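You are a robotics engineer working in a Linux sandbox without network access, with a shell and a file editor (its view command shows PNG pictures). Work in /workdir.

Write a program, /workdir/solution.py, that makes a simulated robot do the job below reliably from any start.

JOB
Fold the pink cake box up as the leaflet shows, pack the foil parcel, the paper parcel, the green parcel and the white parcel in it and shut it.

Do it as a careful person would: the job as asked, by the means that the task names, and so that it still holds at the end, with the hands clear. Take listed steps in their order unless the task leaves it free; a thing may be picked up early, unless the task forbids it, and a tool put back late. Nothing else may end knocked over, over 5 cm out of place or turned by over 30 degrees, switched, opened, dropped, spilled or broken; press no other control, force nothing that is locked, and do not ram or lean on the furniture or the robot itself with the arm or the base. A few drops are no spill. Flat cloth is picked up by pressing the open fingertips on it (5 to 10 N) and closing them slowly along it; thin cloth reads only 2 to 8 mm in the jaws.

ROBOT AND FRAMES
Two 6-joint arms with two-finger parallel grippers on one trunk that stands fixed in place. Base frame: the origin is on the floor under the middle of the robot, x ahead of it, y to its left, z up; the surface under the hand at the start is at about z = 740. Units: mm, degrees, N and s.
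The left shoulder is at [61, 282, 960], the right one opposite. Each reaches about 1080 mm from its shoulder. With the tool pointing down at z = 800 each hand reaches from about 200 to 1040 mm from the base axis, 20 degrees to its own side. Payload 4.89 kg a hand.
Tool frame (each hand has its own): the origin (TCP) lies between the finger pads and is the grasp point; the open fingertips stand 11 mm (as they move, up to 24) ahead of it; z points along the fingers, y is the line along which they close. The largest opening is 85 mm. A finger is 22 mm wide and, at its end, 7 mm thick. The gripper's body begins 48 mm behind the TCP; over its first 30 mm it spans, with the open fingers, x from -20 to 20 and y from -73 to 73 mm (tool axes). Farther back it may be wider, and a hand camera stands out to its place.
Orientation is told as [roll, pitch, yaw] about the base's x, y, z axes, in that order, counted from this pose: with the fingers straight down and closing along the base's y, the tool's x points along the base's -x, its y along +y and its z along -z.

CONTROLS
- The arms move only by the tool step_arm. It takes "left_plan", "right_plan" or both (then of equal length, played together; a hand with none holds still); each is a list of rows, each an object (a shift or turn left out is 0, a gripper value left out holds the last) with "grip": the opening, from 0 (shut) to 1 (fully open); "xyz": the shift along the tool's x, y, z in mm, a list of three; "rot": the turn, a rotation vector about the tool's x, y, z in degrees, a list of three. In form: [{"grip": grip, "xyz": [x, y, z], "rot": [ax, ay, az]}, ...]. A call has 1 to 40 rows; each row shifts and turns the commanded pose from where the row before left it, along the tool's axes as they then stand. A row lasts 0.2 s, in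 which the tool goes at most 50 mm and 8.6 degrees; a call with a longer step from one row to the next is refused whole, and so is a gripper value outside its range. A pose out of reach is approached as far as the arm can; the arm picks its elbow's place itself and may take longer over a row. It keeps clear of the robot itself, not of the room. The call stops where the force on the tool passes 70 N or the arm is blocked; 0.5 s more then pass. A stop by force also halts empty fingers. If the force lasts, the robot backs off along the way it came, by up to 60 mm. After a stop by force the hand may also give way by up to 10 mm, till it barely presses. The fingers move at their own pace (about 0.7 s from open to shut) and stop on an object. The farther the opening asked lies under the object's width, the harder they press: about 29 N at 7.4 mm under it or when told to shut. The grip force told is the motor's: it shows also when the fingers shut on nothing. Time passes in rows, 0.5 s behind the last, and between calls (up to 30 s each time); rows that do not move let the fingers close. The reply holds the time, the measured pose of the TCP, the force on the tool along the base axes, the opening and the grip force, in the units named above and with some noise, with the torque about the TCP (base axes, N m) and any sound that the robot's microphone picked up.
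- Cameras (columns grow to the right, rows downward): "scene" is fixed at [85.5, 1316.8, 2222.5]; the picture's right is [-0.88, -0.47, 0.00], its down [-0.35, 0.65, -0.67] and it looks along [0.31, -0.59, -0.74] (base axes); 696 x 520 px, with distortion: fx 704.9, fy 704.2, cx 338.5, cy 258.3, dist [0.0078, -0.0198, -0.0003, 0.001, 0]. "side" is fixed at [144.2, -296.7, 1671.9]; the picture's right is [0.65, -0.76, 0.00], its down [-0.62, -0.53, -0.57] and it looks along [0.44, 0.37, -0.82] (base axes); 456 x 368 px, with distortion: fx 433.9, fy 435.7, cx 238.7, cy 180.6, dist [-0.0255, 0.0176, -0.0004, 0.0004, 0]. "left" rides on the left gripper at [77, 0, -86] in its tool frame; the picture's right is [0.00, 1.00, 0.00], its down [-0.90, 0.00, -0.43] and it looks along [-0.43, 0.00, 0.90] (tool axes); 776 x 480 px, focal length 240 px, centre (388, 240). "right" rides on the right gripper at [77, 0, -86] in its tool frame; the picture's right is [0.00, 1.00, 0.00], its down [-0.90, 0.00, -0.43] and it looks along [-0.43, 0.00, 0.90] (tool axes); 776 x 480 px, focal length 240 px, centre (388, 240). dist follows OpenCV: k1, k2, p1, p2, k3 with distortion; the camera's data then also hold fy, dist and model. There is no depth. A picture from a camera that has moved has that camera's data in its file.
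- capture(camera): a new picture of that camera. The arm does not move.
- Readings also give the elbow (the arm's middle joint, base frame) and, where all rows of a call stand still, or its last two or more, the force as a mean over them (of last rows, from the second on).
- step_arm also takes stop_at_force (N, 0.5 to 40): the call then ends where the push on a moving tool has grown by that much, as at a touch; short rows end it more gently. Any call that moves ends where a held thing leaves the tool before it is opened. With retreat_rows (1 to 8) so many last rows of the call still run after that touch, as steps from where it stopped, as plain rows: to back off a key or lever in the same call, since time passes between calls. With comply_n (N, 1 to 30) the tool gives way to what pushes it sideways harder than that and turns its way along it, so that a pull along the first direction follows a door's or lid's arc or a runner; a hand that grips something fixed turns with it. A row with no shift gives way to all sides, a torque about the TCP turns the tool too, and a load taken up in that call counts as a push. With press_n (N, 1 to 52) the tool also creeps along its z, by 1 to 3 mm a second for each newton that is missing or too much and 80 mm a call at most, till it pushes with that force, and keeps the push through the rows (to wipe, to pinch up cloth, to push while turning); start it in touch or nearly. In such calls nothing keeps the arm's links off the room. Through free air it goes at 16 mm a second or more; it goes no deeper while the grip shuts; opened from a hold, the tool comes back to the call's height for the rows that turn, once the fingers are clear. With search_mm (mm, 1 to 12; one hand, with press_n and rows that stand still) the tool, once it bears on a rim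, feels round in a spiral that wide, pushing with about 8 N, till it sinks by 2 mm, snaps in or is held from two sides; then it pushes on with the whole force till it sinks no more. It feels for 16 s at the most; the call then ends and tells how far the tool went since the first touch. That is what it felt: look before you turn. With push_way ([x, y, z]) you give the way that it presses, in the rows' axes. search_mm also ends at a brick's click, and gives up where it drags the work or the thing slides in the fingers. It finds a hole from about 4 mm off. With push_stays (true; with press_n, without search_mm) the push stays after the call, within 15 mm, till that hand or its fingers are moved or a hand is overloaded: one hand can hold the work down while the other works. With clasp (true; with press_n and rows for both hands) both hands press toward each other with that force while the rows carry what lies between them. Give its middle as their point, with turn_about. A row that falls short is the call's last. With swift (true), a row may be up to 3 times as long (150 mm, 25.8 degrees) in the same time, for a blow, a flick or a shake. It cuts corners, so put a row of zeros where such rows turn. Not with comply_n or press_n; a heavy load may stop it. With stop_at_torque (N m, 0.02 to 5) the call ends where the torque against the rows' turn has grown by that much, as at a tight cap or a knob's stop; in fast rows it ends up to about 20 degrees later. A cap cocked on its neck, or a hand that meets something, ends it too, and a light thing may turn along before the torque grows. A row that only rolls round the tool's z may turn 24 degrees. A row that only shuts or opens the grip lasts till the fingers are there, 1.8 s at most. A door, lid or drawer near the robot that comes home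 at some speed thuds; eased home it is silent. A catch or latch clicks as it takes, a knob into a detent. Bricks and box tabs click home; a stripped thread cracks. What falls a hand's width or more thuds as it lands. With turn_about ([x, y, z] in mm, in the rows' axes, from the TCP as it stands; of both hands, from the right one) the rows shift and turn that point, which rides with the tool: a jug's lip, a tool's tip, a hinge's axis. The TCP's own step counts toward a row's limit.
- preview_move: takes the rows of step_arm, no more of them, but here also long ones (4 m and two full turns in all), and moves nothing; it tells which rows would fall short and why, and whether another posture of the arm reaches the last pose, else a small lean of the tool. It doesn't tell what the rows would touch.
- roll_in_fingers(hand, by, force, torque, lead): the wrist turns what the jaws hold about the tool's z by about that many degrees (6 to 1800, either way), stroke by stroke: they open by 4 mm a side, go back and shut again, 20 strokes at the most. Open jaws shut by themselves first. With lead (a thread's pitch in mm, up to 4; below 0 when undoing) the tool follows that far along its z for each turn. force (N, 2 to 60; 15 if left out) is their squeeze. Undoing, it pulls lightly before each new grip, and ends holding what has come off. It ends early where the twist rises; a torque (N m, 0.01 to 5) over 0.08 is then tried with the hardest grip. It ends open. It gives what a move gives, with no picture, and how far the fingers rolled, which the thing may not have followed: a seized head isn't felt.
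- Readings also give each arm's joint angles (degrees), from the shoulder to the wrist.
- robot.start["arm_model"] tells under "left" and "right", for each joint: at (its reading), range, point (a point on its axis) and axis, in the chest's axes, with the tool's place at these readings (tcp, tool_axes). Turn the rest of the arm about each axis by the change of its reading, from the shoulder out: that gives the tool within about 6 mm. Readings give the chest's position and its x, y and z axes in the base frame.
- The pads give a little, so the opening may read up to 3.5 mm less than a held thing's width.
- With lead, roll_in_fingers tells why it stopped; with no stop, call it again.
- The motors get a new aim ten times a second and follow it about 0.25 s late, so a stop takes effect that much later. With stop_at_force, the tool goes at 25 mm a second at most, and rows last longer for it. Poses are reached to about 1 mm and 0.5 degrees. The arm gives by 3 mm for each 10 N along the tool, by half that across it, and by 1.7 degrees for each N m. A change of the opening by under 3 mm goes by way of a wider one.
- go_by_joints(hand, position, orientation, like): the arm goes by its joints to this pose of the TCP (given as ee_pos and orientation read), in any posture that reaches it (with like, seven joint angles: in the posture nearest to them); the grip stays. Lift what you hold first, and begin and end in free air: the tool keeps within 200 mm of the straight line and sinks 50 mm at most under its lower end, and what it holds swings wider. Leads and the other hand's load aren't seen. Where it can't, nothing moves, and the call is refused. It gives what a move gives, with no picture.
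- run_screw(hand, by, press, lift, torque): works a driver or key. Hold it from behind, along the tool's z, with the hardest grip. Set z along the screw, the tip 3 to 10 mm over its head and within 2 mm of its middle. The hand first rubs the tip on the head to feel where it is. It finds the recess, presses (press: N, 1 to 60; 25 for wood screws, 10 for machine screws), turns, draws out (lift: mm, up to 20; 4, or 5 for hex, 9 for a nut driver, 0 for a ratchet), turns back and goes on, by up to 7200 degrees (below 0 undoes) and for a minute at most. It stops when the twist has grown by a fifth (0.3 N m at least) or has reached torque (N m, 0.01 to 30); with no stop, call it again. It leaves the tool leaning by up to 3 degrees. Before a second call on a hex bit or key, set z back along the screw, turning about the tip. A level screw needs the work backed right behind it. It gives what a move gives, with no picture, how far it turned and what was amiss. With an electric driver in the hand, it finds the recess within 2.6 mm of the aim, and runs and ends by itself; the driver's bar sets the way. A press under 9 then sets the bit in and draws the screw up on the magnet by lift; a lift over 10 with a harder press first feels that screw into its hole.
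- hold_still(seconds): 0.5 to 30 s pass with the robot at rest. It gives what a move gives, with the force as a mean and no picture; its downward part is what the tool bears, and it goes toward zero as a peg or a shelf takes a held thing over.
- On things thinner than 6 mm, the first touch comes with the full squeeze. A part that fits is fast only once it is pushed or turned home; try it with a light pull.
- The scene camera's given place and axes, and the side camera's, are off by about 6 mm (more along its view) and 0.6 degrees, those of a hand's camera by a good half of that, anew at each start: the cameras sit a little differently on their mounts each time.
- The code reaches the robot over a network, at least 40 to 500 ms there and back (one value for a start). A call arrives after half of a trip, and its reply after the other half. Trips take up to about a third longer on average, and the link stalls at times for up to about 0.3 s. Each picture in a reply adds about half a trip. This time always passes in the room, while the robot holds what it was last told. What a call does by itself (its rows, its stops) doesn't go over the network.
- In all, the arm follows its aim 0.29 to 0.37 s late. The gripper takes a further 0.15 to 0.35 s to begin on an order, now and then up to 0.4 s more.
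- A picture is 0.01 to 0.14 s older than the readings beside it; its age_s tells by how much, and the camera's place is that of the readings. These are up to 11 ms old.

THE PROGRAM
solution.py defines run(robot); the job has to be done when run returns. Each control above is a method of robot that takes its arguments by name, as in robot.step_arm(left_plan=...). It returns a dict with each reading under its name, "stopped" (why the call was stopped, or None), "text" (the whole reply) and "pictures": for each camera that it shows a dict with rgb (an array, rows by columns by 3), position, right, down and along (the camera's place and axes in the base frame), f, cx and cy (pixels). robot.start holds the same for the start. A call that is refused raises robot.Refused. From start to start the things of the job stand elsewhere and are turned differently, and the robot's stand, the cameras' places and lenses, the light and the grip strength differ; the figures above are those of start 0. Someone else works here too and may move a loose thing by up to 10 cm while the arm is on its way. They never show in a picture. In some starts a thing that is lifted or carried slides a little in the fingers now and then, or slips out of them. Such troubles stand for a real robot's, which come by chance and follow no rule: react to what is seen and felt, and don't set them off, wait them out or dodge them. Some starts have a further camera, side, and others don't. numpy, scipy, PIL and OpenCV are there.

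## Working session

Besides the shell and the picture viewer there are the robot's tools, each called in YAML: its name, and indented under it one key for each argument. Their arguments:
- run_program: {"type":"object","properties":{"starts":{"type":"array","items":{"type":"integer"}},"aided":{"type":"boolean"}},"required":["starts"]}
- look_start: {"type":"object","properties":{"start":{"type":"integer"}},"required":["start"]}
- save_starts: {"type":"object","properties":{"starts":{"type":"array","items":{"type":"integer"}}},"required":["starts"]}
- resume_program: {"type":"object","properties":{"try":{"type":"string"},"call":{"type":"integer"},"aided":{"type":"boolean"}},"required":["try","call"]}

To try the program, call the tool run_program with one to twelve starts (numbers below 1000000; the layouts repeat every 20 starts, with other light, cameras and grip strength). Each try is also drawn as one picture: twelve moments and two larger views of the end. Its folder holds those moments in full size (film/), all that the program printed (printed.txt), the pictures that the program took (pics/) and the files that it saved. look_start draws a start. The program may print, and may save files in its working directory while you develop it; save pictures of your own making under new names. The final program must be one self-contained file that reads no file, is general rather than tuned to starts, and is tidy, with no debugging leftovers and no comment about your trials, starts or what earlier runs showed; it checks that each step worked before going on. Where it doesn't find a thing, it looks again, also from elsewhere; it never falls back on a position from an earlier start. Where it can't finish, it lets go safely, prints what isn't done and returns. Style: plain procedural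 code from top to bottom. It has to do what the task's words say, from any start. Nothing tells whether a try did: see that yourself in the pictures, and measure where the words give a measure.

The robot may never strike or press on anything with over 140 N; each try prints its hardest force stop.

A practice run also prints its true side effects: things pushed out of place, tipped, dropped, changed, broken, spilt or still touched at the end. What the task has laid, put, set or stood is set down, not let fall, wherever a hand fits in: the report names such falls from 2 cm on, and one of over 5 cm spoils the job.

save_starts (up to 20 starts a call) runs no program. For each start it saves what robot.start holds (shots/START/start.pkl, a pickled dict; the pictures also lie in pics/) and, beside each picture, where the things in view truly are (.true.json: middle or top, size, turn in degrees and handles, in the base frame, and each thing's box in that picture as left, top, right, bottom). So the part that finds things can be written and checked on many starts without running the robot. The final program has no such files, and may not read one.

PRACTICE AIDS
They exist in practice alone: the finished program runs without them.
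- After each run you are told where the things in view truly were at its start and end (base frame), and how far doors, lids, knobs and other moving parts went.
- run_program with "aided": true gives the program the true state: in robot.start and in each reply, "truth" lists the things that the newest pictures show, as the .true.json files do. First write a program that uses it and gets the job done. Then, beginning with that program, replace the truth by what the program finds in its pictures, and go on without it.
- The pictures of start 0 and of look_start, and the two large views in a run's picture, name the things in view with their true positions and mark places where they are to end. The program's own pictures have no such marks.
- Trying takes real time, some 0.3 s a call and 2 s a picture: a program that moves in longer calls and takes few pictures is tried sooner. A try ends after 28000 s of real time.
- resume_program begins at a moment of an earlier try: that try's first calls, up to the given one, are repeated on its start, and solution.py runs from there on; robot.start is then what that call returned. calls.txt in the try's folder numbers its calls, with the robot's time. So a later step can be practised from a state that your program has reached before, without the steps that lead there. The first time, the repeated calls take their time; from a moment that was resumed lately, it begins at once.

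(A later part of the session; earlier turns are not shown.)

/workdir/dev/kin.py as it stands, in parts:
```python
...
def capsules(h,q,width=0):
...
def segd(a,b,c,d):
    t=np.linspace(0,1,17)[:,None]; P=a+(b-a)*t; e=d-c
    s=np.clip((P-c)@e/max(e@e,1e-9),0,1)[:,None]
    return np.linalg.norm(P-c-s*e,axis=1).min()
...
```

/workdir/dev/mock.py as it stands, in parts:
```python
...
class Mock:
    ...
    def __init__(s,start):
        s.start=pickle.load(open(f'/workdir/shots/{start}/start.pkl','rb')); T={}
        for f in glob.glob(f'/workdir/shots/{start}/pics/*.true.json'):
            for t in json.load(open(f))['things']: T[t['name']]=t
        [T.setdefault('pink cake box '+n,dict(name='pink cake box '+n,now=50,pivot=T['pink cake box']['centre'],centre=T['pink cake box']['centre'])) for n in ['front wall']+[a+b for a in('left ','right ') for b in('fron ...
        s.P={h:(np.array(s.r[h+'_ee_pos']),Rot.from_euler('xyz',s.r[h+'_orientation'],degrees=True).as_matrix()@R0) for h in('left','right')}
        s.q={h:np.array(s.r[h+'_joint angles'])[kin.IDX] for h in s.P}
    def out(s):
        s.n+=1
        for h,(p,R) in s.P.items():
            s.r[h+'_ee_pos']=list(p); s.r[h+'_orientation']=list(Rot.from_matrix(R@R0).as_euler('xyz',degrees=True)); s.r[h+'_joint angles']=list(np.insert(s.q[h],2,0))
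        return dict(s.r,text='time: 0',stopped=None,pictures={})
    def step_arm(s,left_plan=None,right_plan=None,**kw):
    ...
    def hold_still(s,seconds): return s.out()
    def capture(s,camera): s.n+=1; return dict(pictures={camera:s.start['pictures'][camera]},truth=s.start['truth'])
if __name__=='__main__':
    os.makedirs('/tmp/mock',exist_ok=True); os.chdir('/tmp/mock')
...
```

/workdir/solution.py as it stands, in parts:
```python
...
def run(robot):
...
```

View /workdir/pics/layouts.png

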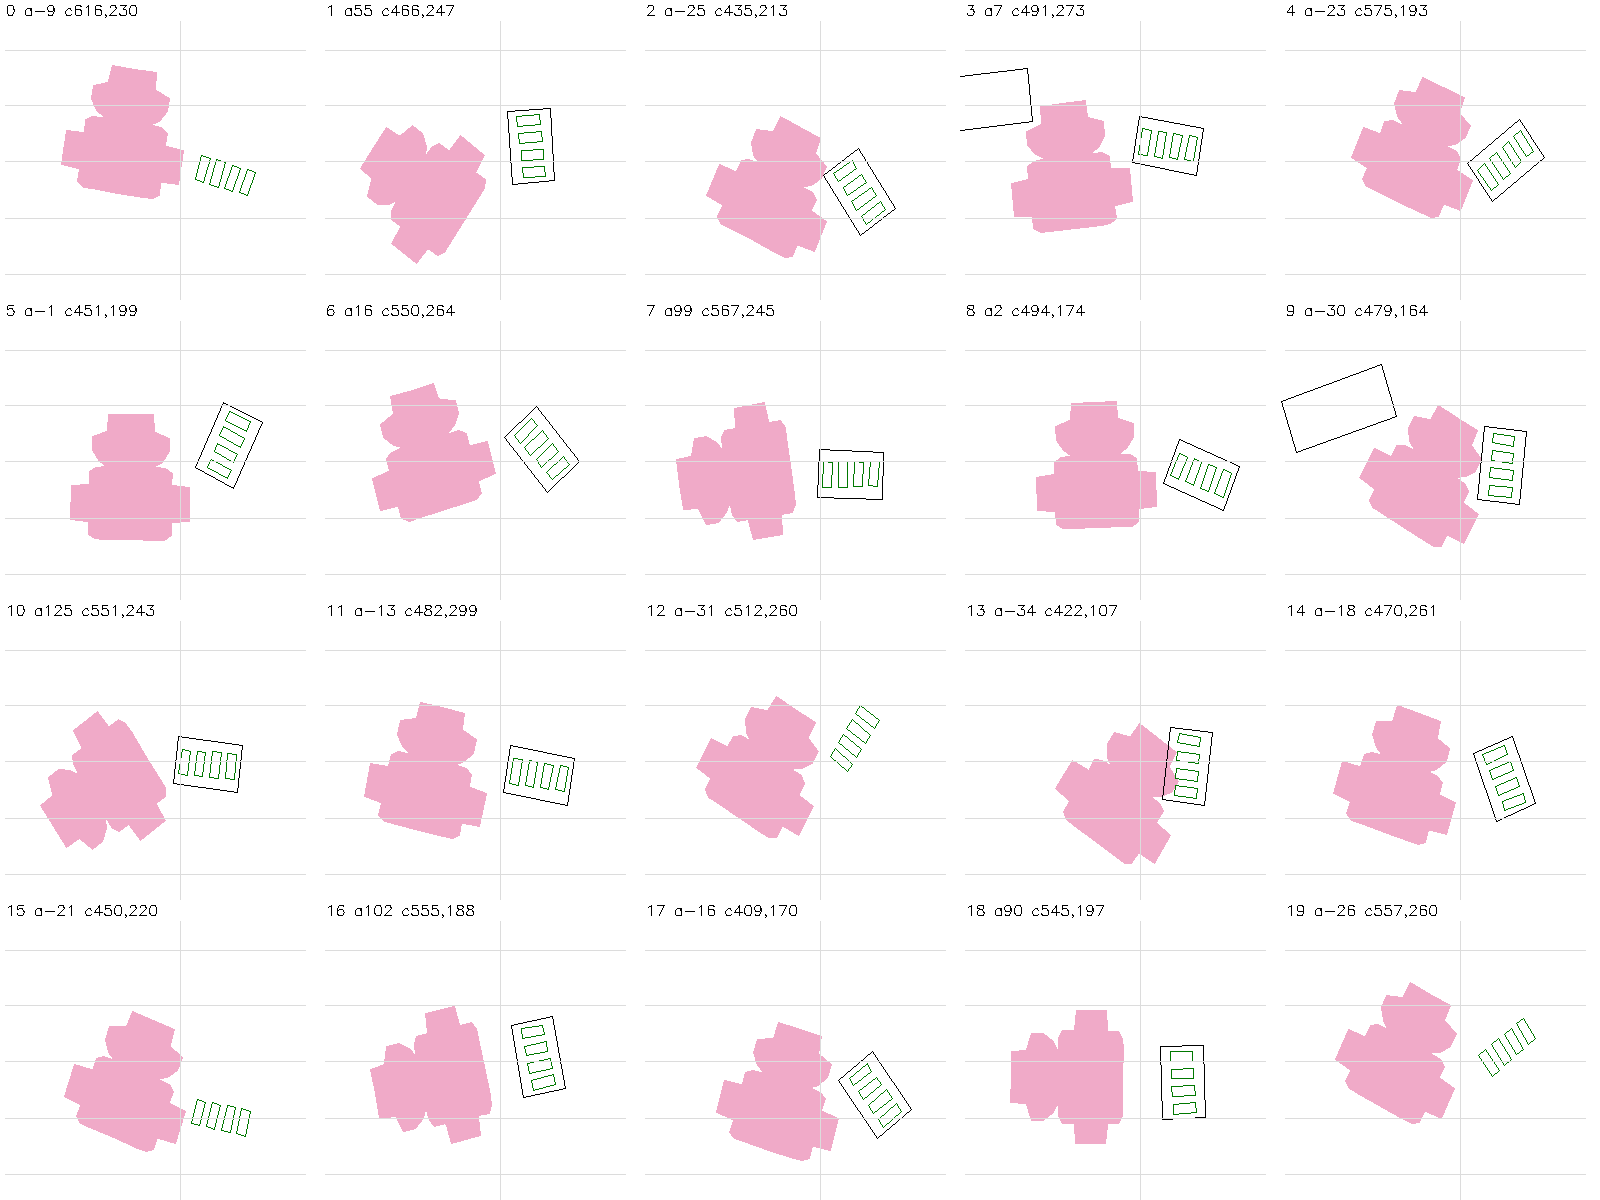

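```bash
cd /workdir
cat > dev/lib2.py <<'E'
import numpy as np, cv2, json, pickle
from scipy.spatial.transform import Rotation as Rot
np.set_printoptions(precision=1, suppress=True, linewidth=160)
R0 = np.diag([-1.0, 1.0, -1.0])
LOG = open('log.txt', 'w')
def log(*a): print(*a, file=LOG, flush=True)
def V(*a): return np.array(a, float)
UP = V(0, 0, 1)
def sin(a): return np.sin(np.radians(a))
def cos(a): return np.cos(np.radians(a))
def rot(axis, deg): return Rot.from_rotvec(np.array(axis, float)/np.linalg.norm(axis)*deg, degrees=True).as_matrix()
def ori2R(o): return Rot.from_euler('xyz', o, degrees=True).as_matrix() @ R0
class S: pass
HAND = {1: 'left', -1: 'right'}
def begin(robot):
    S.robot = robot; S.r = robot.start; S.aim = {}; S.n = FROM; S.T = {}; S.now = {}
    note(robot.start)
    if 'left_ee_pos' not in S.r: S.r = robot.hold_still(seconds=0.5); S.n += 1
    for h in ('left', 'right'): sync(h)
def note(r):
    if 'truth' in r:
        S.now = {t['name'].replace('pink cake box ', ''): t for t in r['truth']}
        S.T.update(S.now)
def pose(h): return np.array(S.r[h+'_ee_pos'], float), ori2R(S.r[h+'_orientation'])
def sync(h): S.aim[h] = pose(h)
def short(n): return ''.join(w[0] for w in n.split()).upper() if n != 'lid' else 'LID'
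def boxtxt():
    b = S.now.get('pink cake box')
    return f" box{b['centre'][0]:.0f},{b['centre'][1]:.0f},{b['centre'][2]:.0f} {b['yaw']+90:.0f} t{b['tilt']}" if b else ''
def angles(): return ' '.join(f"{short(n)}={t['now']:.0f}" for n, t in sorted(S.now.items()) if 'now' in t) + boxtxt()
WATCH = []
def watch(): return ' '.join(f"{short(n)}={S.now[n]['now']:.0f}" for n in WATCH if n in S.now) + (boxtxt() if 'box' in WATCH else '')
def ang(n): return S.T[n]['now']
def set_box(c, a):
    S.c = V(c[0], c[1], 740); S.B = rot(UP, a)
PIV = {'front wall': (-66, 0), 'back wall': (66, 0), 'left outer wall': (0, 105.8), 'right outer wall': (0, -105.8)}
def locate(cam='scene'):
    cap(cam)
    P = [(PIV[n], S.now[n]['pivot'][:2]) for n in PIV if n in S.now]
    for n, s in (('left', 1), ('right', -1)):
        if n+' wall top' in S.now and abs(S.T.get(n+' outer wall', {'now': 9})['now']) < 2: P.append(((0, s*169.7), S.now[n+' wall top']['pivot'][:2]))
    if 'tuck flap' in S.now and abs(S.T['back wall']['now']) < 2: P.append(((259.6, 0), S.now['tuck flap']['pivot'][:2]))
    A, Bp = (np.array([complex(*p[i]) for p in P]) for i in (0, 1))
    z = np.sum((Bp-Bp.mean())*np.conj(A-A.mean())); z /= abs(z); c = Bp.mean()-z*A.mean()
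    set_box([c.real, c.imag], np.degrees(np.angle(z))); log('   located', S.c[:2], round(np.degrees(np.angle(z)), 1), len(P))
def tool(yaw=0, lu=0, lv=0):
    """box-frame orientation: yaw about z, then the hand's body leans toward +u by lu and toward +v by lv"""
    a = np.hypot(lu, lv)
    return (rot([-lv, lu, 0], a) if a else np.eye(3)) @ rot(UP, yaw) @ R0
TIP = 24.0
def reach(w): return np.interp(w, [0, 20, 40, 60, 85], [24, 23.3, 21.3, 17.8, 11])
def W(p, R, g=None, tip=TIP):
    Rw = S.B @ R
    return S.c + S.B @ V(*p) - Rw[:, 2]*tip, Rw, g
def tip_box(h, tip=None):
    p, R = pose(h); return S.B.T @ (p + R[:, 2]*(reach(S.r[h+'_width']) if tip is None else tip) - S.c)
def force_box(h): return S.B.T @ V(*S.r[h+'_wrist_force'])
def dense(h, way, v, w):
    p, R = S.aim[h][:2]; out = []
    for wp in way:
        p1, R1 = wp[0], wp[1]; g = wp[2] if len(wp) > 2 else None
        rv = Rot.from_matrix(R.T @ R1).as_rotvec(degrees=True)
        n = int(max(1, np.ceil(np.linalg.norm(p1-p)/v), np.ceil(np.linalg.norm(rv)/w)))
        for i in range(1, n+1):
            out.append((p+(p1-p)*i/n, R @ Rot.from_rotvec(rv*i/n, degrees=True).as_matrix(), g))
        p, R = p1, R1
    return out
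def move(ways, v=45, w=8, tag='-', **kw):
    D = {h: dense(h, way, v, w) for h, way in ways.items()}
    n = max(map(len, D.values()))
    for h in D: D[h] += [D[h][-1]]*(n-len(D[h]))
    for k in range(0, n, 40):
        args = {}
        for h in D:
            p, R = S.aim[h]; rows = []
            for p1, R1, g in D[h][k:k+40]:
                row = {'xyz': (R.T @ (p1-p)).tolist(), 'rot': Rot.from_matrix(R.T @ R1).as_rotvec(degrees=True).tolist()}
                if g is not None: row['grip'] = float(g)
                rows.append(row); p, R = p1, R1
            args[h+'_plan'] = rows; S.aim[h] = (p, R)
        S.r = S.robot.step_arm(**args, **kw); S.n += 1; note(S.r)
        extra = [l for l in S.r['text'].split('\n') if not any(l.startswith(x) for x in ('time', 'left_', 'right_', 'chest', 'left joints', 'right joints'))]
        extra = [e for e in extra if 'changed by as much' not in e and not e.startswith('stops so far')]
        if tag != '-' or extra: log(S.n, tag, *[f"{h[0]}:{tip_box(h)} F{force_box(h)}"+(f" w{S.r[h+'_width']}" if S.r[h+'_width'] > 1 else '') for h in ways], 'STOP' if S.r['stopped'] else '', *[e[:200] for e in extra], watch())
        if S.r['stopped'] or 'press_n' in kw or 'comply_n' in kw or any('sound' not in e for e in extra):
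            for h in D: sync(h)
            if S.r['stopped']: break
    return S.r['stopped']
def cap(cam, name=None, quiet=False):
    c = S.robot.capture(camera=cam); S.n += 1; note(c)
    if name: cv2.imwrite(f'{name}.jpg', c['pictures'][cam]['rgb'][..., ::-1])
    if 'truth' in c and not quiet: log(S.n, '   cap', cam, angles())
    return c['pictures'][cam]
def wait(t):
    S.r = S.robot.hold_still(seconds=t); S.n += 1; note(S.r)
def raised(h, z):
    p, R = S.aim[h]; return V(p[0], p[1], max(p[2], 740+z)), R
def over(h, goal, z):
    """up to height z, across, and down to goal"""
    return [raised(h, z), (V(*goal[0][:2], 740+z), *goal[1:]), goal]
def hold(h, u, v, R, g=0, z=150, N=35):
    tip = reach(85*g); low = 11*np.sqrt(1-R[2, 2]**2)
    move({h: over(h, W([u, v, low+10], R, g, tip), z)})
    move({h: [W([u, v, low-6], R, g, tip)]}, v=1, stop_at_force=3)
    move({h: [S.aim[h]]*4}, press_n=N, push_stays=True, push_way=list(S.aim[h][1].T @ -UP), tag='hold')
def park(h, z=330):
    s = 1 if h == 'left' else -1
    move({h: over(h, (V(450, 260+s*330-(0 if s > 0 else 120), 740+z), R0), z)})
E
cat > dev/st.py <<'E'
def pry(h, H, n, L, R, z=150, top=46):
    """friction lift of the flat flap with hinge point H, outward direction n and length L"""
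    H = V(*H, 0); n = V(*n, 0); E = H+n*(L+11)
    move({h: over(h, W(E+n*7+UP*8, R, 0), z)})
    move({h: [W(E+n*6-UP*4, R)]}, v=0.5, stop_at_force=2)
    z0 = tip_box(h)[2]
    move({h: [W(E+n*4+UP*(z0+0.5), R)]}, v=0.5)
    move({h: [W(E-n*6+UP*(z0+0.5), R)]}, v=0.4, stop_at_force=3, tag='edge')
    pw = list(S.aim[h][1].T @ S.B @ -n)
    move({h: [S.aim[h]]*3}, press_n=14, push_way=pw)
    p = tip_box(h)
    move({h: [W(p+L*(n*(cos(a)-1)+UP*sin(a)), R) for a in np.linspace(0, top, 35)[1:]]}, v=3, press_n=14, push_way=pw, tag='pried')
    move({h: [W(tip_box(h)+n*35, R)]}, v=3, tag='free')
def arc(H, n, R, a, r=50):
    """pose in which the shut finger bears on the underside of a flap that stands at angle a"""
    H = V(*H, 0); n = V(*n, 0); off = np.interp(a, [90, 150, 180], [11, 11, 2])
    return W(H+n*(r*cos(a)+off*sin(a))+UP*(2+r*sin(a)+np.interp(a, [20, 90, 150, 180], [-11, 0, 3, 2])), R)
def front_wall():
    WATCH[:] = ['front wall', 'box']; v = -35; H = (-66, v); n = (-1, 0)
    hold('right', 45, v, tool(90, 25, -20))
    pry('left', H, n, 63, tool(0))
    R = tool(0, -15, 0)
    move({'left': [W([-155, v, 40], R), W([-150, v, 8], R)]}, v=15)
    move({'left': [arc(H, n, R, a) for a in range(20, 141, 10)]}, v=12, tag='over')
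    for i in range(3):
        wait(10)
        move({'left': [arc(H, n, R, a) for a in (*range(130, 59, -10), *range(70, 141, 10))]}, v=12, tag='over')
    wait(10)
    move({'left': [arc(H, n, R, a) for a in range(130, 49, -10)]}, v=12, tag='back')
def back_wall():
    WATCH[:] = ['back wall', 'lid', 'tuck flap', 'right back ear', 'box']; v = -40; H = (66, v); n = (1, 0)
    move({'left': [raised('left', 150), W([-60, 200, 200], tool(0))]})
    hold('right', 170, v, tool(90, -20, -25))
    move({'left': [W([250, 170, 300], tool(0)), W([340, v, 200], tool(0))]})
    pry('left', (259.6, v), n, 59.4, tool(0))
    hold('right', 0, -70, tool(90, -15, -25))
    R = tool(0, 30, 0)
    move({'left': [W([345, v, 40], R), W([340, v, 9], R)]}, v=15)
    def at(a, r): return W(V(66, v, 0)+r*V(cos(a), 0, sin(a))+10*V(sin(a), 0, -cos(a))*min(1, a/30)+UP*max(0, 9-a), R)
    for a, r in ((0, 245), (3, 228), (10, 215), (20, 205), (35, 190), (50, 175), (65, 150), (80, 110), (90, 60), (100, 52)):
        move({'left': [at(a, r)]}, v=8, tag=f'plough{a}')
    move({'left': [at(80, 52), at(75, 100)]}, v=12, tag='ease')
    move({'right': [raised('right', 120)]})
    hold('right', 0, -205, tool(90, 0, -20), g=1)
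    move({'left': [at(80, 52)]+[at(a, 52) for a in range(90, 136, 9)]}, v=12, tag='over')
    for i in range(3):
        wait(10)
        move({'left': [at(a, 52) for a in (*range(126, 80, -9), *range(90, 136, 9))]}, v=12, tag='over')
    wait(10)
    move({'left': [at(a, 52) for a in range(126, 80, -9)]+[W([140, v, 60], R)]}, v=12, tag='back')
def ear(s, e):
    """s: side, e: +1 back, -1 front"""
    h = HAND[s]; wall = ('back' if e > 0 else 'front'); name = f'{h} {wall} ear'; WATCH[:] = [name, wall+' wall', 'lid', h+' lid wing', 'box']
    phi = ang(wall+' wall'); up = V(e*cos(phi), 0, sin(phi)); inw = V(-e*sin(phi), 0, cos(phi)); out = V(0, s, 0)
    def at(a, r=45):
        d = out*cos(a)+inw*sin(a); nn = out*sin(a)-inw*cos(a)
        if e > 0: R = tool(0, np.interp(a, [0, 40, 90, 150], [10, -5, -20, -25]), s*np.interp(a, [0, 60, 120, 170], [38, 35, 15, 5]))
        else: R = tool(0, np.interp(a, [0, 90, 150], [-15, 0, 10]), s*np.interp(a, [0, 90, 170], [10, 15, 5]))
        return W(V(e*66, s*103.5, 1)+up*17+d*r+nn*(1+np.hypot(11*nn[0], 7*nn[1])), R, 0)
    p = at(-20, 52); q = (p[0]+S.B@V(0, s*70, 40), p[1], 0)
    move({h: over(h, q, 300)+[p]})
    move({h: [at(a, np.interp(a, [0, 60], [52, 45])) for a in range(0, 91, 10)]}, v=12, tag='ear90')
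    move({h: [at(a) for a in range(100, 171, 10)]}, v=12, tag='ear170')
    for i in range(2):
        wait(5)
        move({h: [at(a) for a in (*range(160, 89, -14), *range(100, 171, 14))]}, v=12, tag='ear170')
    wait(5)
    move({h: [at(a) for a in range(160, 49, -10)]}, v=12, tag='back')
    move({h: [(S.aim[h][0]+S.B@V(0, s*50, 70), S.aim[h][1])]})
def ears():
    move({'left': [W([150, 60, 120], tool(0, 25, 10)), W([130, 230, 120], tool(0, 10, 38))]})
    ear(1, 1); ear(1, -1)
    move({'right': [raised('right', 120)]})
    hold('left', 0, 205, tool(-90, 0, 20), g=1)
    ear(-1, 1); ear(-1, -1)
E
cat > B <<'E'
#!/bin/bash
# usage: B FROM 'statements'
cd /workdir; { echo "FROM = $1"; cat dev/lib2.py dev/st.py; echo "def run(robot):"; echo "    begin(robot); $2"; } > solution.py
E
chmod +x B; ./B 0 "locate(); front_wall(); locate(); back_wall(); locate(); ears(); locate()"
python3 - <<'E'
import re
s=open('/workdir/dev/mock.py').read()
old=s[s.index("        [T.setdefault("):s.index("s.start['truth']=list")]
new='''        b=T['pink cake box']; a=np.radians(b['yaw']+90); c=np.array(b['centre'])
        if os.environ.get('BOX'): x,y,a=map(float,os.environ['BOX'].split(',')); c=np.array([x,y,741]); a=np.radians(a)
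        Bm=np.array([[np.cos(a),-np.sin(a),0],[np.sin(a),np.cos(a),0],[0,0,1]])
        PIV={'front wall':(-66,0),'back wall':(66,0),'left outer wall':(0,105.8),'right outer wall':(0,-105.8)}
        for n in ['front wall','back wall','lid','tuck flap']+[a+b for a in('left ','right ') for b in('front ear','back ear','outer wall','inner wall','wall top','lid wing')]:
            T['pink cake box '+n]=dict(name='pink cake box '+n,now=0 if n=='lid' else 80,pivot=list(c+Bm@[*PIV.get(n,(0,0)),0]),centre=list(c))
        '''
open('/workdir/dev/mock.py','w').write(s.replace(old,new))
E
python3 dev/mock.py 14
```

```text
call 12 {'left joint': (-4, 2), 'left self': (-31, 'w2', 'upper')}
call 13 {'left joint': (-2, 2), 'left self': (-18, 'w2', 'upper')}
call 21 {'left joint': (4, 2)}
call 38 {'left reach': (-16,), 'left joint': (-9, 2), 'gap': (-5, 'upper', 'w3')}
call 39 {'gap': (7, 'upper', 'w3')}
mock ok
```

```bash
cd /workdir; python3 - <<'E'
s=open('dev/st.py').read()
a=s.index('def front_wall'); b=s.index('def ear(s, e)')
new='''def front_wall():
    WATCH[:] = ['front wall', 'box']; v = -35; H = (-66, v); n = (-1, 0)
    hold('left', 45, v, tool(-90, 22, 20))
    pry('right', H, n, 63, tool(0))
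    R = tool(0, -15, -10)
    move({'right': [W([-155, v, 40], R), W([-150, v, 10], R)]}, v=15)
    move({'right': [arc(H, n, R, a) for a in range(20, 141, 10)]}, v=12, tag='over')
    for i in range(3):
        wait(10)
        move({'right': [arc(H, n, R, a) for a in (*range(130, 59, -10), *range(70, 141, 10))]}, v=12, tag='over')
    wait(10)
    move({'right': [arc(H, n, R, a) for a in range(130, 49, -10)]}, v=12, tag='back')
def back_wall():
    WATCH[:] = ['back wall', 'lid', 'right lid wing', 'right back ear', 'box']
    move({'right': [raised('right', 150), W([-60, -220, 150], tool(45))]})
    hold('left', 212, -25, tool(-90, -10, 15), z=80)
    pry('right', (212, -97.5), (0, -1), 57.5, tool(90))
    hold('left', 0, 0, tool(0, -15, 20), z=80)
    def at(a, r, v, lu, lv): return W(V(66, v, 0)+r*V(cos(a), 0, sin(a))+10*V(sin(a), 0, -cos(a))*min(1, a/20)+UP*max(0, 9-a), tool(90, lu, lv))
    move({'right': [W([212, -185, 40], tool(90, 0, -35)), at(0, 146, -180, 0, -35)]}, v=15)
    for k in ((0, 146, -140, 0, -35), (5, 146, -135, 0, -35), (15, 146, -130, 3, -38), (30, 144, -125, 10, -40), (45, 140, -120, 18, -38), (60, 130, -112, 25, -35), (75, 105, -100, 28, -28), (90, 60, -70, 28, -20), (100, 52, -60, 25, -15)):
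        move({'right': [at(*k)]}, v=8, tag=f'plough{k[0]}')
    move({'right': [at(85, 52, -60, 30, -15)]}, v=12, tag='ease')
    hold('left', 0, 205, tool(-90, 0, 20), g=1, z=120)
    f = lambda a: at(a, 52, -40, 25, -10)
    move({'right': [f(a) for a in range(90, 136, 9)]}, v=12, tag='over')
    for i in range(3):
        wait(10)
        move({'right': [f(a) for a in (*range(126, 80, -9), *range(90, 136, 9))]}, v=12, tag='over')
    wait(10)
    move({'right': [f(a) for a in range(126, 80, -9)]+[W([135, -60, 50], tool(90, 25, -15))]}, v=12, tag='back')
    move({'right': [W([135, -215, 60], tool(45, 15, -38))]})
'''
s=s[:a]+new+s[b:]
s=s[:s.index('def ears()')]+'''def ears():
    ear(-1, 1); ear(-1, -1)
    hold('right', 0, -205, tool(90, 0, -20), g=1)
    ear(1, 1); ear(1, -1)
'''
s=s.replace("move({h: over(h, q, 300)+[p]})","move({h: over(h, q, 110)+[p]})")
open('dev/st.py','w').write(s)
E
./B 0 "locate(); front_wall(); locate(); back_wall(); locate(); ears(); locate()"; python3 dev/mock.py 14; grep -n "" /tmp/mock/log.txt | cut -c1-30 | awk -F: '{printf "%s | ", $2}'
```

```text
call 12 {'gap': (13, 'upper', 'w3')}
mock ok
1    cap scene BW=80 FW=80 L |    located [470. 261.] -18.0 | 4 hold l | 8 edge r | 10 pried r | 11 free r | 13 over r | 15 over r | 17 over r | 19 over r | 21 back r | 22    cap scene BW=80 FW=80 |    located [470. 261.] -18. | 26 hold l | 30 edge r | 32 pried r | 33 free r | 36 hold l | 38 plough0 r | 39 plough5 r | 40 plough15 r | 41 plough30 r | 42 plough45 r | 43 plough60 r | 44 plough75 r | 45 plough90 r | 46 plough100 r | 47 ease r | 50 hold l | 51 over r | 53 over r | 55 over r | 57 over r | 59 back r | 61    cap scene BW=80 FW=80 |    located [470. 261.] -18. | 63 ear90 r | 64 ear170 r | 66 ear170 r | 68 ear170 r | 70 back r | 73 ear90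 r | 74 ear170 r | 76 ear170 r | 78 ear170 r | 80 back r | 84 hold r | 86 ear90 l | 87 ear170 l | 89 ear170 l | 91 ear170 l | 93 back l | 96 ear90 l | 97 ear170 l | 99 ear170 l | 101 ear170 l | 103 back l | 105    cap scene BW=80 FW=8 |    located [470. 261.] -18. | 
```

run_program:
  starts: [14]
  aided: true

```text
start 14: the program ran to its end; ended at 571 s after 123 calls; force stops 3, the hardest at 70 N; side effects: cake box right inner is still touched; picture: runs/015_start14/film.png
truly, at the start (base frame, mm): pink cake box middle [470.0, 261.0, 741.0], turned -108.0 degrees; foil parcel middle [626.0, -141.0, 754.0], turned 112.0 degrees; pink cake box inside top [474.0, 260.0, 742.0], turned -108.0 degrees; paper parcel middle [570.0, -166.0, 754.0], turned 111.0 degrees; green parcel middle [513.0, -191.0, 754.0], turned 110.0 degrees; white parcel middle [456.0, -216.0, 754.0], turned 109.0 degrees; pink cake box lid middle [655.0, 201.0, 741.0], turned to 0.0 degrees (shut 90.0, open 0.0); pink cake box back wall middle [563.0, 231.0, 741.0], turned to -0.0 degrees (shut 90.0, open 0.0); pink cake box left lid wing middle [695.0, 316.0, 741.0], turned to 0.0 degrees (shut 90.0, open 0.0); pink cake box tuck flap middle [744.0, 171.0, 741.0], turned to -0.0 degrees (shut 90.0, open 0.0); pink cake box left back ear middle [603.0, 358.0, 741.0], turned to 0.0 degrees (shut 90.0, open 0.0); pink cake box right lid wing middle [619.0, 84.0, 741.0], turned to 0.0 degrees (shut 90.0, open 0.0); pink cake box right back ear middle [520.0, 105.0, 741.0], turned to 0.0 degrees (shut 90.0, open 0.0); serving tray middle [541.0, -178.0, 745.0], turned 111.0 degrees; pink cake box left outer wall middle [513.0, 392.0, 741.0], turned to 0.0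 degrees (shut 90.0, open 0.0); pink cake box left wall top middle [524.0, 425.0, 741.0], turned to 0.0 degrees (shut 90.0, open 0.0)
truly, at the end (base frame, mm): pink cake box middle [476.0, 249.0, 741.0], turned -106.0 degrees; foil parcel middle [626.0, -141.0, 754.0], turned 112.0 degrees; pink cake box inside top [479.0, 248.0, 742.0], turned -106.0 degrees; paper parcel middle [570.0, -166.0, 754.0], turned 111.0 degrees; green parcel middle [513.0, -191.0, 754.0], turned 110.0 degrees; white parcel middle [456.0, -216.0, 754.0], turned 109.0 degrees; pink cake box right inner wall middle [420.0, 51.0, 741.0], turned to 0.1 degrees (shut 90.0, open 0.0); pink cake box right wall top middle [429.0, 83.0, 741.0], turned to -0.1 degrees (shut 90.0, open 0.0); pink cake box right outer wall middle [438.0, 116.0, 741.0], turned to -0.0 degrees (shut 90.0, open 0.0); pink cake box right front ear middle [347.0, 147.0, 741.0], turned to 0.0 degrees (shut 90.0, open 0.0); pink cake box right back ear middle [533.0, 95.0, 741.0], turned to 0.7 degrees (shut 90.0, open 0.0); pink cake box left front ear middle [419.0, 404.0, 742.0], turned to 0.4 degrees (shut 90.0, open 0.0); pink cake box left inner wall middle [531.0, 448.0, 741.0], turned to 0.0 degrees (shut 90.0, open 0.0); pink cake box left wall top middle [522.0, 415.0, 741.0], turned to -0.0 degrees (shut 90.0, open 0.0); pink cake box left outer wall middle [513.0, 382.0, 741.0], turned to 0.0 degrees (shut 90.0, open 0.0); pink cake box front wall middle [382.0, 276.0, 741.0], turned to 0.6 degrees (shut 90.0, open 0.0)
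truly, parts that move: pink cake box lid turns from 90 (shut) to 0 (open) degrees: 0 at the start, 0 to 0 on the way, 0 at the end; pink cake box back wall turns from 90 (shut) to 0 (open) degrees: -0 at the start, -0 to -0 on the way, -0 at the end; pink cake box left lid wing turns from 90 (shut) to 0 (open) degrees: 0 at the start, 0 to 0 on the way, 0 at the end; pink cake box tuck flap turns from 90 (shut) to 0 (open) degrees: -0 at the start, -0 to -0 on the way, 0 at the end; pink cake box left back ear turns from 90 (shut) to 0 (open) degrees: 0 at the start, -0.5 to 0 on the way, -0 at the end; pink cake box right lid wing turns from 90 (shut) to 0 (open) degrees: 0 at the start, 0 to 0 on the way, 0 at the end; pink cake box right back ear turns from 90 (shut) to 0 (open) degrees: 0 at the start, 0 to 1 on the way, 0.7 at the end; pink cake box left outer wall turns from 90 (shut) to 0 (open) degrees: 0 at the start, 0 to 0 on the way, 0 at the end
```

```bash
cd /workdir; ./L | head -30 | cut -c1-260
```

```text
/workdir/runs/015_start14/
1 cap scene BW=-0 LBE=0 LLW=0 LOW=0 LWT=0 LID=0 RBE=0 RLW=0 TF=-0 box470,261,741 -18 t0
 located [470.2 261.5] -18.2 4
4 hold l:[ 45.5 -34.8 5.2] F[-6.5 -3.1 33.4] FW=-0 box470,261,741 -18 t0
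8 edge r:[-140.5 -35.7 1.4] F[-1.8 -1.9 0.1] STOP FW=0 box471,261,741 -18 t0
10 pried r:[-35.1 -36.1 48.5] F[ 0.1 0.3 -1.2] FW=0 box473,261,741 -18 t0
11 free r:[-69.7 -35. 47.7] F[-0.2 0.2 -0.5] FW=0 box473,261,741 -18 t0
13 over r:[-36.2 -33.5 35.4] F[ 0.2 -0.2 -0.4] FW=0 box473,261,741 -18 t0
15 over r:[-35. -34.4 35.9] F[-0.2 -0.5 0.3] FW=0 box473,261,741 -18 t0
17 over r:[-35.4 -34.9 35.6] F[ 0.1 0.4 -0.3] FW=0 box473,261,741 -18 t0
19 over r:[-34.5 -35.8 35. ] F[0.1 0.3 0.5] FW=0 box473,261,741 -18 t0
21 back r:[-105.4 -34.8 34. ] F[0.8 0.2 0.2] FW=0 box473,261,741 -18 t0
22 cap scene BW=0 FW=0 LBE=0 LOW=0 LID=-0 RBE=0 RFE=-0 RLW=0 ROW=0 RWT=-0 box473,261,741 -18 t0
 located [473.1 260.5] -18.0 5
23 - r:[-111. -35.6 115. ] F[ 0.3 -0.1 -1.2] right hand out of reach, approached as far as the arm can: row 3 (row 3: the arm would meet the other arm; short by 10.0 mm and 0.0 degrees) BW=0 LID=-0 RLW=0 RBE=0 box473,261,741 -18 t0
24 - l:[212.3 -24.8 39.3] F[-0.4 -0.4 0.6] left hand out of reach, approached as far as the arm can: row 8 (row 8: the arm would meet the other arm; short by 33.0 mm and 0.0 degrees) BW=0 LID=-0 RLW=0 RBE=0 box473,261,741 -18 t0
27 hold l:[212.3 -24.6 37.9] F[-0.6 -0.1 0.4] left hand out of reach, approached as far as the arm can: row 1 (row 1: the arm would meet the robot's body; short by 0.0 mm and 0.0 degrees) BW=0 LID=-0 RLW=0 RBE=0 box473,261,741 -18 t0
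28 - r:[-110.6 -34.9 114.7] F[-1.1 -0.1 0.4] STOP right hand out of reach, approached as far as the arm can: row 1 (row 1: the arm would meet the other arm; short by 12.0 mm and 0.0 degrees) stopped in row 2 (right hand): the arm was blocked (arm near the othe
29 - r:[-109.8 -35.5 113.8] F[ 0.3 0.4 -0.4] STOP the left upper arm leant on something, up to 7 N stopped in row 1 (left hand): the arm was blocked (arm near the other arm); the commanded pose is now the measured one BW=0 LID=-0 RLW=0 RBE=0 box473,261,741 -18
30 - r:[-92.9 -42.1 114.2] F[ 0.4 -0.5 0.2] the right wrist leant on something, up to 17 N BW=0 LID=-0 RLW=0 RBE=0 box473,261,741 -18 t0
48 edge BW=0 LID=-0 RLW=0 RBE=0 box473,261,741 -18 t0
50 pried BW=0 LID=-0 RLW=0 RBE=0 box473,261,741 -18 t0
51 free BW=0 LID=-0 RLW=0 RBE=0 box473,261,741 -18 t0
54 hold l:[ 2.5 -1.8 4.1] F[-1.4 -4.9 33.5] BW=0 RLW=0 RBE=0 box473,261,741 -18 t0
56 plough0 BW=0 LID=-0 RLW=0 RBE=0 box473,261,741 -18 t0
57 plough5 BW=0 LID=-0 RLW=0 RBE=0 box473,261,741 -18 t0
58 plough15 BW=0 LID=-0 RLW=0 RBE=0 box473,261,741 -18 t0
59 plough30 BW=0 LID=-0 RLW=0 RBE=0 box473,261,741 -18 t0
60 plough45 BW=0 RLW=0 RBE=0 box473,261,741 -18 t0
61 plough60 BW=0 RLW=0 RBE=0 box473,261,741 -18 t0
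```

```bash
cd /workdir; ls runs/015_start14/film; head -30 runs/015_start14/calls.txt | cut -c1-150; python3 -c "
import pickle,numpy as np
np.set_printoptions(precision=2,suppress=True)
m=pickle.load(open('shots/0/start.pkl','rb'))['arm_model']
for h in m:
  print(h)
  for i in range(7): print(m[h]['at'][i],m[h]['range'][i],m[h]['point'][i],m[h]['axis'][i])
"
```

```text
00_0s.png
01_21s.png
02_40s.png
03_100s.png
04_128s.png
05_164s.png
06_208s.png
07_277s.png
08_325s.png
09_419s.png
10_497s.png
11_571s.png
1 0.1 s capture
2 4.7 s step_arm
3 7.8 s step_arm
4 9.5 s step_arm
5 13.8 s step_arm
6 18.7 s step_arm
7 20.8 s step_arm
8 24.9 s step_arm
9 26.4 s step_arm
10 34.1 s step_arm
11 37.4 s step_arm
12 40.2 s step_arm
13 44.1 s step_arm
14 54.9 s hold_still
15 59.1 s step_arm
16 69.8 s hold_still
17 73.9 s step_arm
18 84.7 s hold_still
19 88.7 s step_arm
20 99.6 s hold_still
21 102.2 s step_arm
22 102.4 s capture
23 104.1 s step_arm
24 106.6 s step_arm
25 115.5 s step_arm
26 116.8 s step_arm
27 117.9 s step_arm
28 118.8 s step_arm
29 119.5 s step_arm
30 128.4 s step_arm
left
-0.61 [-170.0, 170.0] [60.0, 420.0, 0.0] [0.0, 0.0, -1.0]
14.4 [-95.0, 112.0] [61.5, 282.0, 0.0] [-0.0107, 0.9999, 0.0]
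0.0 [0.0, 0.0] [61.5, 282.0, 0.0] [0.0, 0.0, 0.0]
97.24 [2.0, 164.0] [165.8, 414.1, 411.6] [-0.0107, 0.9999, 0.0]
111.66 [-66.0, 273.0] [530.1, 418.0, 267.1] [0.0107, -0.9999, 0.0]
89.98 [-170.0, 170.0] [531.5, 291.0, 267.1] [0.9999, 0.0107, 0.0002]
-0.6 [-175.0, 175.0] [631.5, 292.1, 167.1] [-0.0002, 0.0003, 1.0]
right
6.67 [-170.0, 170.0] [60.0, -420.0, 0.0] [0.0, 0.0, 1.0]
13.04 [-95.0, 112.0] [44.0, -282.9, 0.0] [-0.1162, 0.9932, 0.0]
0.0 [0.0, 0.0] [44.0, -282.9, 0.0] [0.0, 0.0, 0.0]
88.96 [2.0, 164.0] [154.5, -401.9, 414.0] [-0.1162, 0.9932, 0.0]
102.0 [-66.0, 273.0] [535.3, -357.3, 332.5] [0.1162, -0.9932, 0.0]
90.0 [-170.0, 170.0] [520.5, -231.2, 332.5] [-0.9932, -0.1162, -0.0001]
6.67 [-175.0, 175.0] [619.9, -219.6, 232.5] [0.0001, 0.0, -1.0]
```

View /workdir/runs/015_start14/film.png

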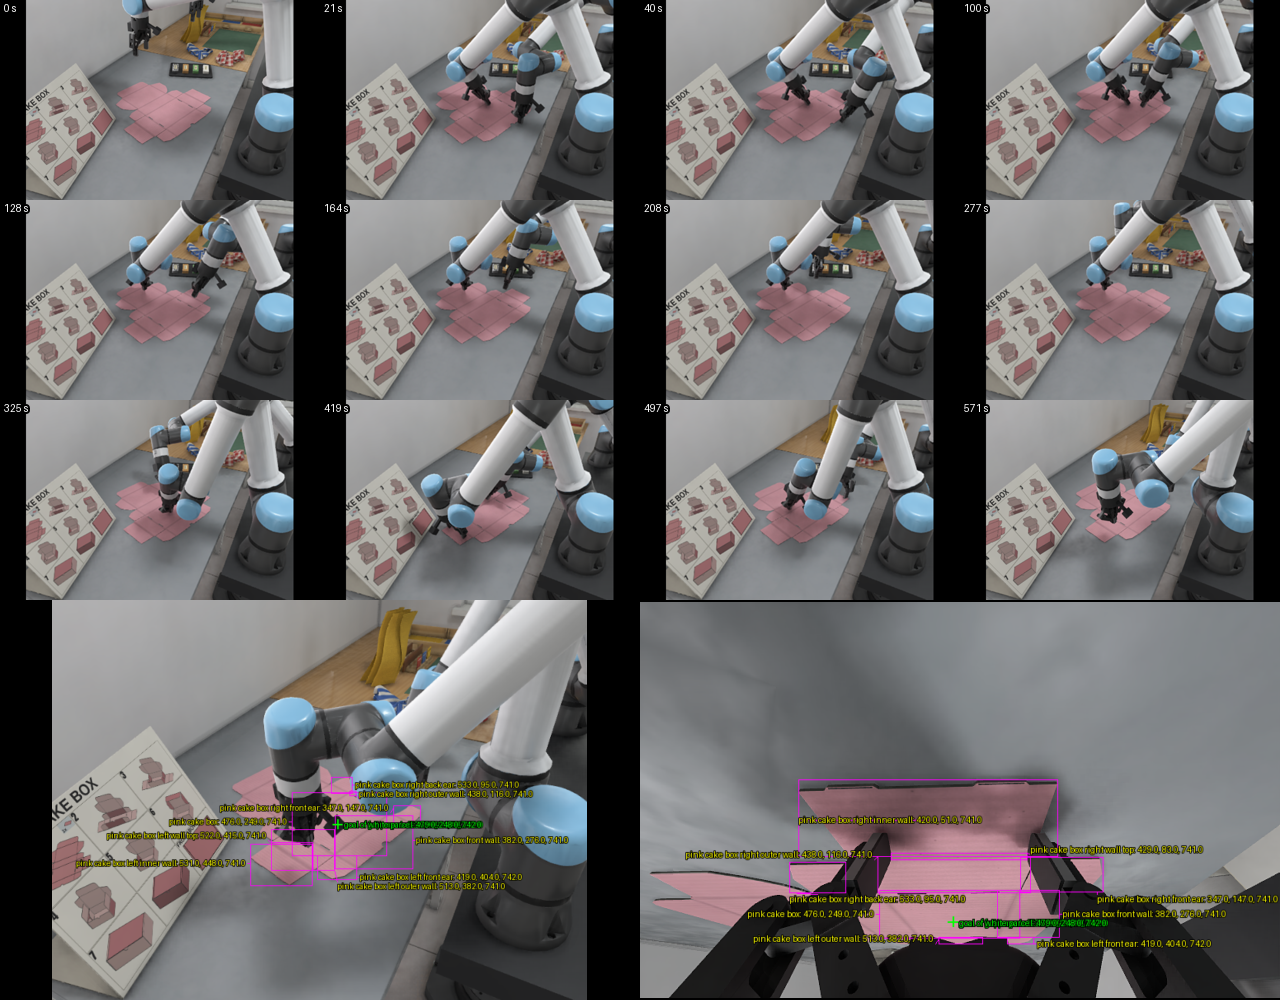

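```bash
cd /workdir; cat > /tmp/t.py <<'E'
import sys; sys.path.insert(0,'/workdir/dev'); import kin, os
os.chdir('/tmp/mock'); FROM=0
exec(open('/workdir/dev/lib2.py').read())
set_box([473.1,260.5],-18)
def C(h,p,R):
    p,R,_=W(p,R); q=kin.q0(h); p0,Rz,_,_=kin.fk(h,q)
    rv=Rot.from_matrix(Rz.T@R).as_rotvec()
    for t in np.linspace(0,1,12): q,e,m=kin.ik(h,p0+(p-p0)*t,Rz@Rot.from_rotvec(rv*t).as_matrix(),q)
    print(h,q,round(e,1)); return kin.capsules(h,q)
r=C('right',[-111,-35.6,115],tool(0,-15,-10))
for l in (C('left',[45.5,-34.8,5.2],tool(-90,22,20)),C('left',[212.3,-24.8,39.3],tool(-90,-10,15))):
    print(sorted((round(kin.segd(a[0],a[1],b[0],b[1])-a[2]-b[2]),n,m) for n,a in l.items() for m,b in r.items())[:4])
E
python3 /tmp/t.py
```

```text
right [ 60.6  36.9  86.3 136.2 102.6  77.2] 0.0
left [   1.9   32.2  107.2  112.3   77.4 -109.2] 0.0
left [   3.4   33.4  104.9  144.4   73.  -103.6] 0.0
[(8, 'upper', 'w3'), (18, 'upper', 'w2'), (49, 'upper', 'w1'), (87, 'upper', 'cam')]
[(4, 'upper', 'w3'), (15, 'upper', 'w2'), (45, 'upper', 'w1'), (88, 'upper', 'cam')]
```

View /workdir/runs/015_start14/film/02_40s.png

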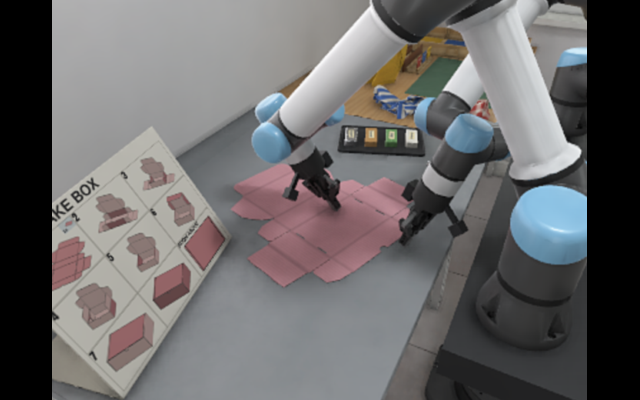

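```bash
cd /workdir; cat > dev/topdown.py <<'E'
import pickle,numpy as np,cv2
def project(pic,P):
    d=(P-np.array(pic['position']))@np.array([pic['right'],pic['down'],pic['along']]).T
    z=np.maximum(d[...,2],1); x,y=d[...,0]/z,d[...,1]/z
    if 'dist' in pic:
        k1,k2,p1,p2,k3=pic['dist']; r=np.minimum(x*x+y*y,1.2); g=1+k1*r+k2*r*r+k3*r**3
        x,y=x*g+2*p1*x*y+p2*(r+2*x*x),y*g+p1*(r+2*y*y)+2*p2*x*y
    return np.stack([pic['f']*x+pic['cx'],pic.get('fy',pic['f'])*y+pic['cy']],-1)
if __name__=='__main__':
    out=[]; k=3.5
    X,Y=np.meshgrid(np.arange(1150,130,-k),np.arange(800,-400,-k),indexing='ij')
    for s in range(20):
        st=pickle.load(open(f'shots/{s}/start.pkl','rb')); p=st['pictures']['scene']
        print(s,np.round(p['position']),p['rgb'].shape,round(p['f']),'side' in st['pictures'],np.round(st['left_ee_pos']),np.round(st['right_ee_pos']))
        q=project(p,np.stack([X,Y,X*0+740],-1)).astype(np.float32)
        im=cv2.remap(p['rgb'][...,::-1].copy(),q[...,0],q[...,1],1)
        for x in range(200,1101,200):
            for y in range(-200,801,200): cv2.circle(im,(int((800-y)/k),int((1150-x)/k)),1,(0,255,255),-1)
        cv2.putText(im,str(s),(3,15),0,0.6,(0,0,255),2); out.append(im)
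    cv2.imwrite('pics/top.png',np.vstack([np.hstack(out[i:i+5]) for i in range(0,20,5)]))
E
python3 dev/topdown.py
```

```text
0 [  86. 1317. 2222.] (520, 696, 3) 705 True [632. 292. 985.] [ 620. -219. 1050.]
1 [-109.  697. 1530.] (520, 696, 3) 657 True [ 577.  315. 1042.] [ 621. -161. 1081.]
2 [ 240.  847. 1666.] (520, 696, 3) 614 True [ 598.  223. 1037.] [ 649. -341.  974.]
3 [  46.  978. 1442.] (520, 696, 3) 586 True [ 692.  378. 1012.] [ 580. -216. 1042.]
4 [ 197. 1226. 1728.] (520, 696, 3) 705 True [ 591.  198. 1024.] [ 709. -304. 1018.]
5 [  73.  865. 1511.] (520, 696, 3) 608 True [ 540.  151. 1038.] [ 662. -308.  975.]
6 [ 136.  963. 1460.] (520, 696, 3) 527 True [ 512.  227. 1082.] [ 523. -201. 1082.]
7 [ 126.  901. 1535.] (520, 696, 3) 610 True [ 597.  239. 1040.] [ 541. -147. 1080.]
8 [ 258.  807. 1692.] (520, 696, 3) 646 True [ 613.  150. 1080.] [ 585. -281. 1024.]
9 [  28.  660. 1518.] (520, 696, 3) 705 True [696. 243. 993.] [ 544. -325. 1050.]
10 [ 101.  890. 1659.] (520, 696, 3) 670 True [ 508.  238. 1073.] [ 641. -161. 1060.]
11 [-100.  865. 1444.] (520, 696, 3) 504 True [686. 381. 985.] [ 615. -273. 1024.]
12 [ 524. 1103. 1515.] (520, 696, 3) 518 True [552. 334. 984.] [ 544. -260. 1027.]
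13 [ -93. 1080. 1749.] (520, 696, 3) 705 True [ 547.  124. 1037.] [ 661. -344.  984.]
14 [ 109. 1076. 1435.] (520, 696, 3) 610 True [ 643.  230. 1011.] [ 535. -168. 1070.]
15 [ 134.  919. 1594.] (520, 696, 3) 659 True [615. 214. 979.] [ 640. -218. 1002.]
16 [ 189.  952. 1525.] (520, 696, 3) 623 True [ 644.  317. 1040.] [ 533. -174. 1060.]
17 [ 275.  858. 1628.] (520, 696, 3) 663 True [ 549.  114. 1060.] [ 577. -405. 1003.]
18 [ -34.  900. 1410.] (520, 696, 3) 616 True [ 668.  217. 1036.] [ 540. -288. 1047.]
19 [ 186.  915. 1539.] (520, 696, 3) 574 True [ 645.  252. 1005.] [ 624. -301. 1051.]
```

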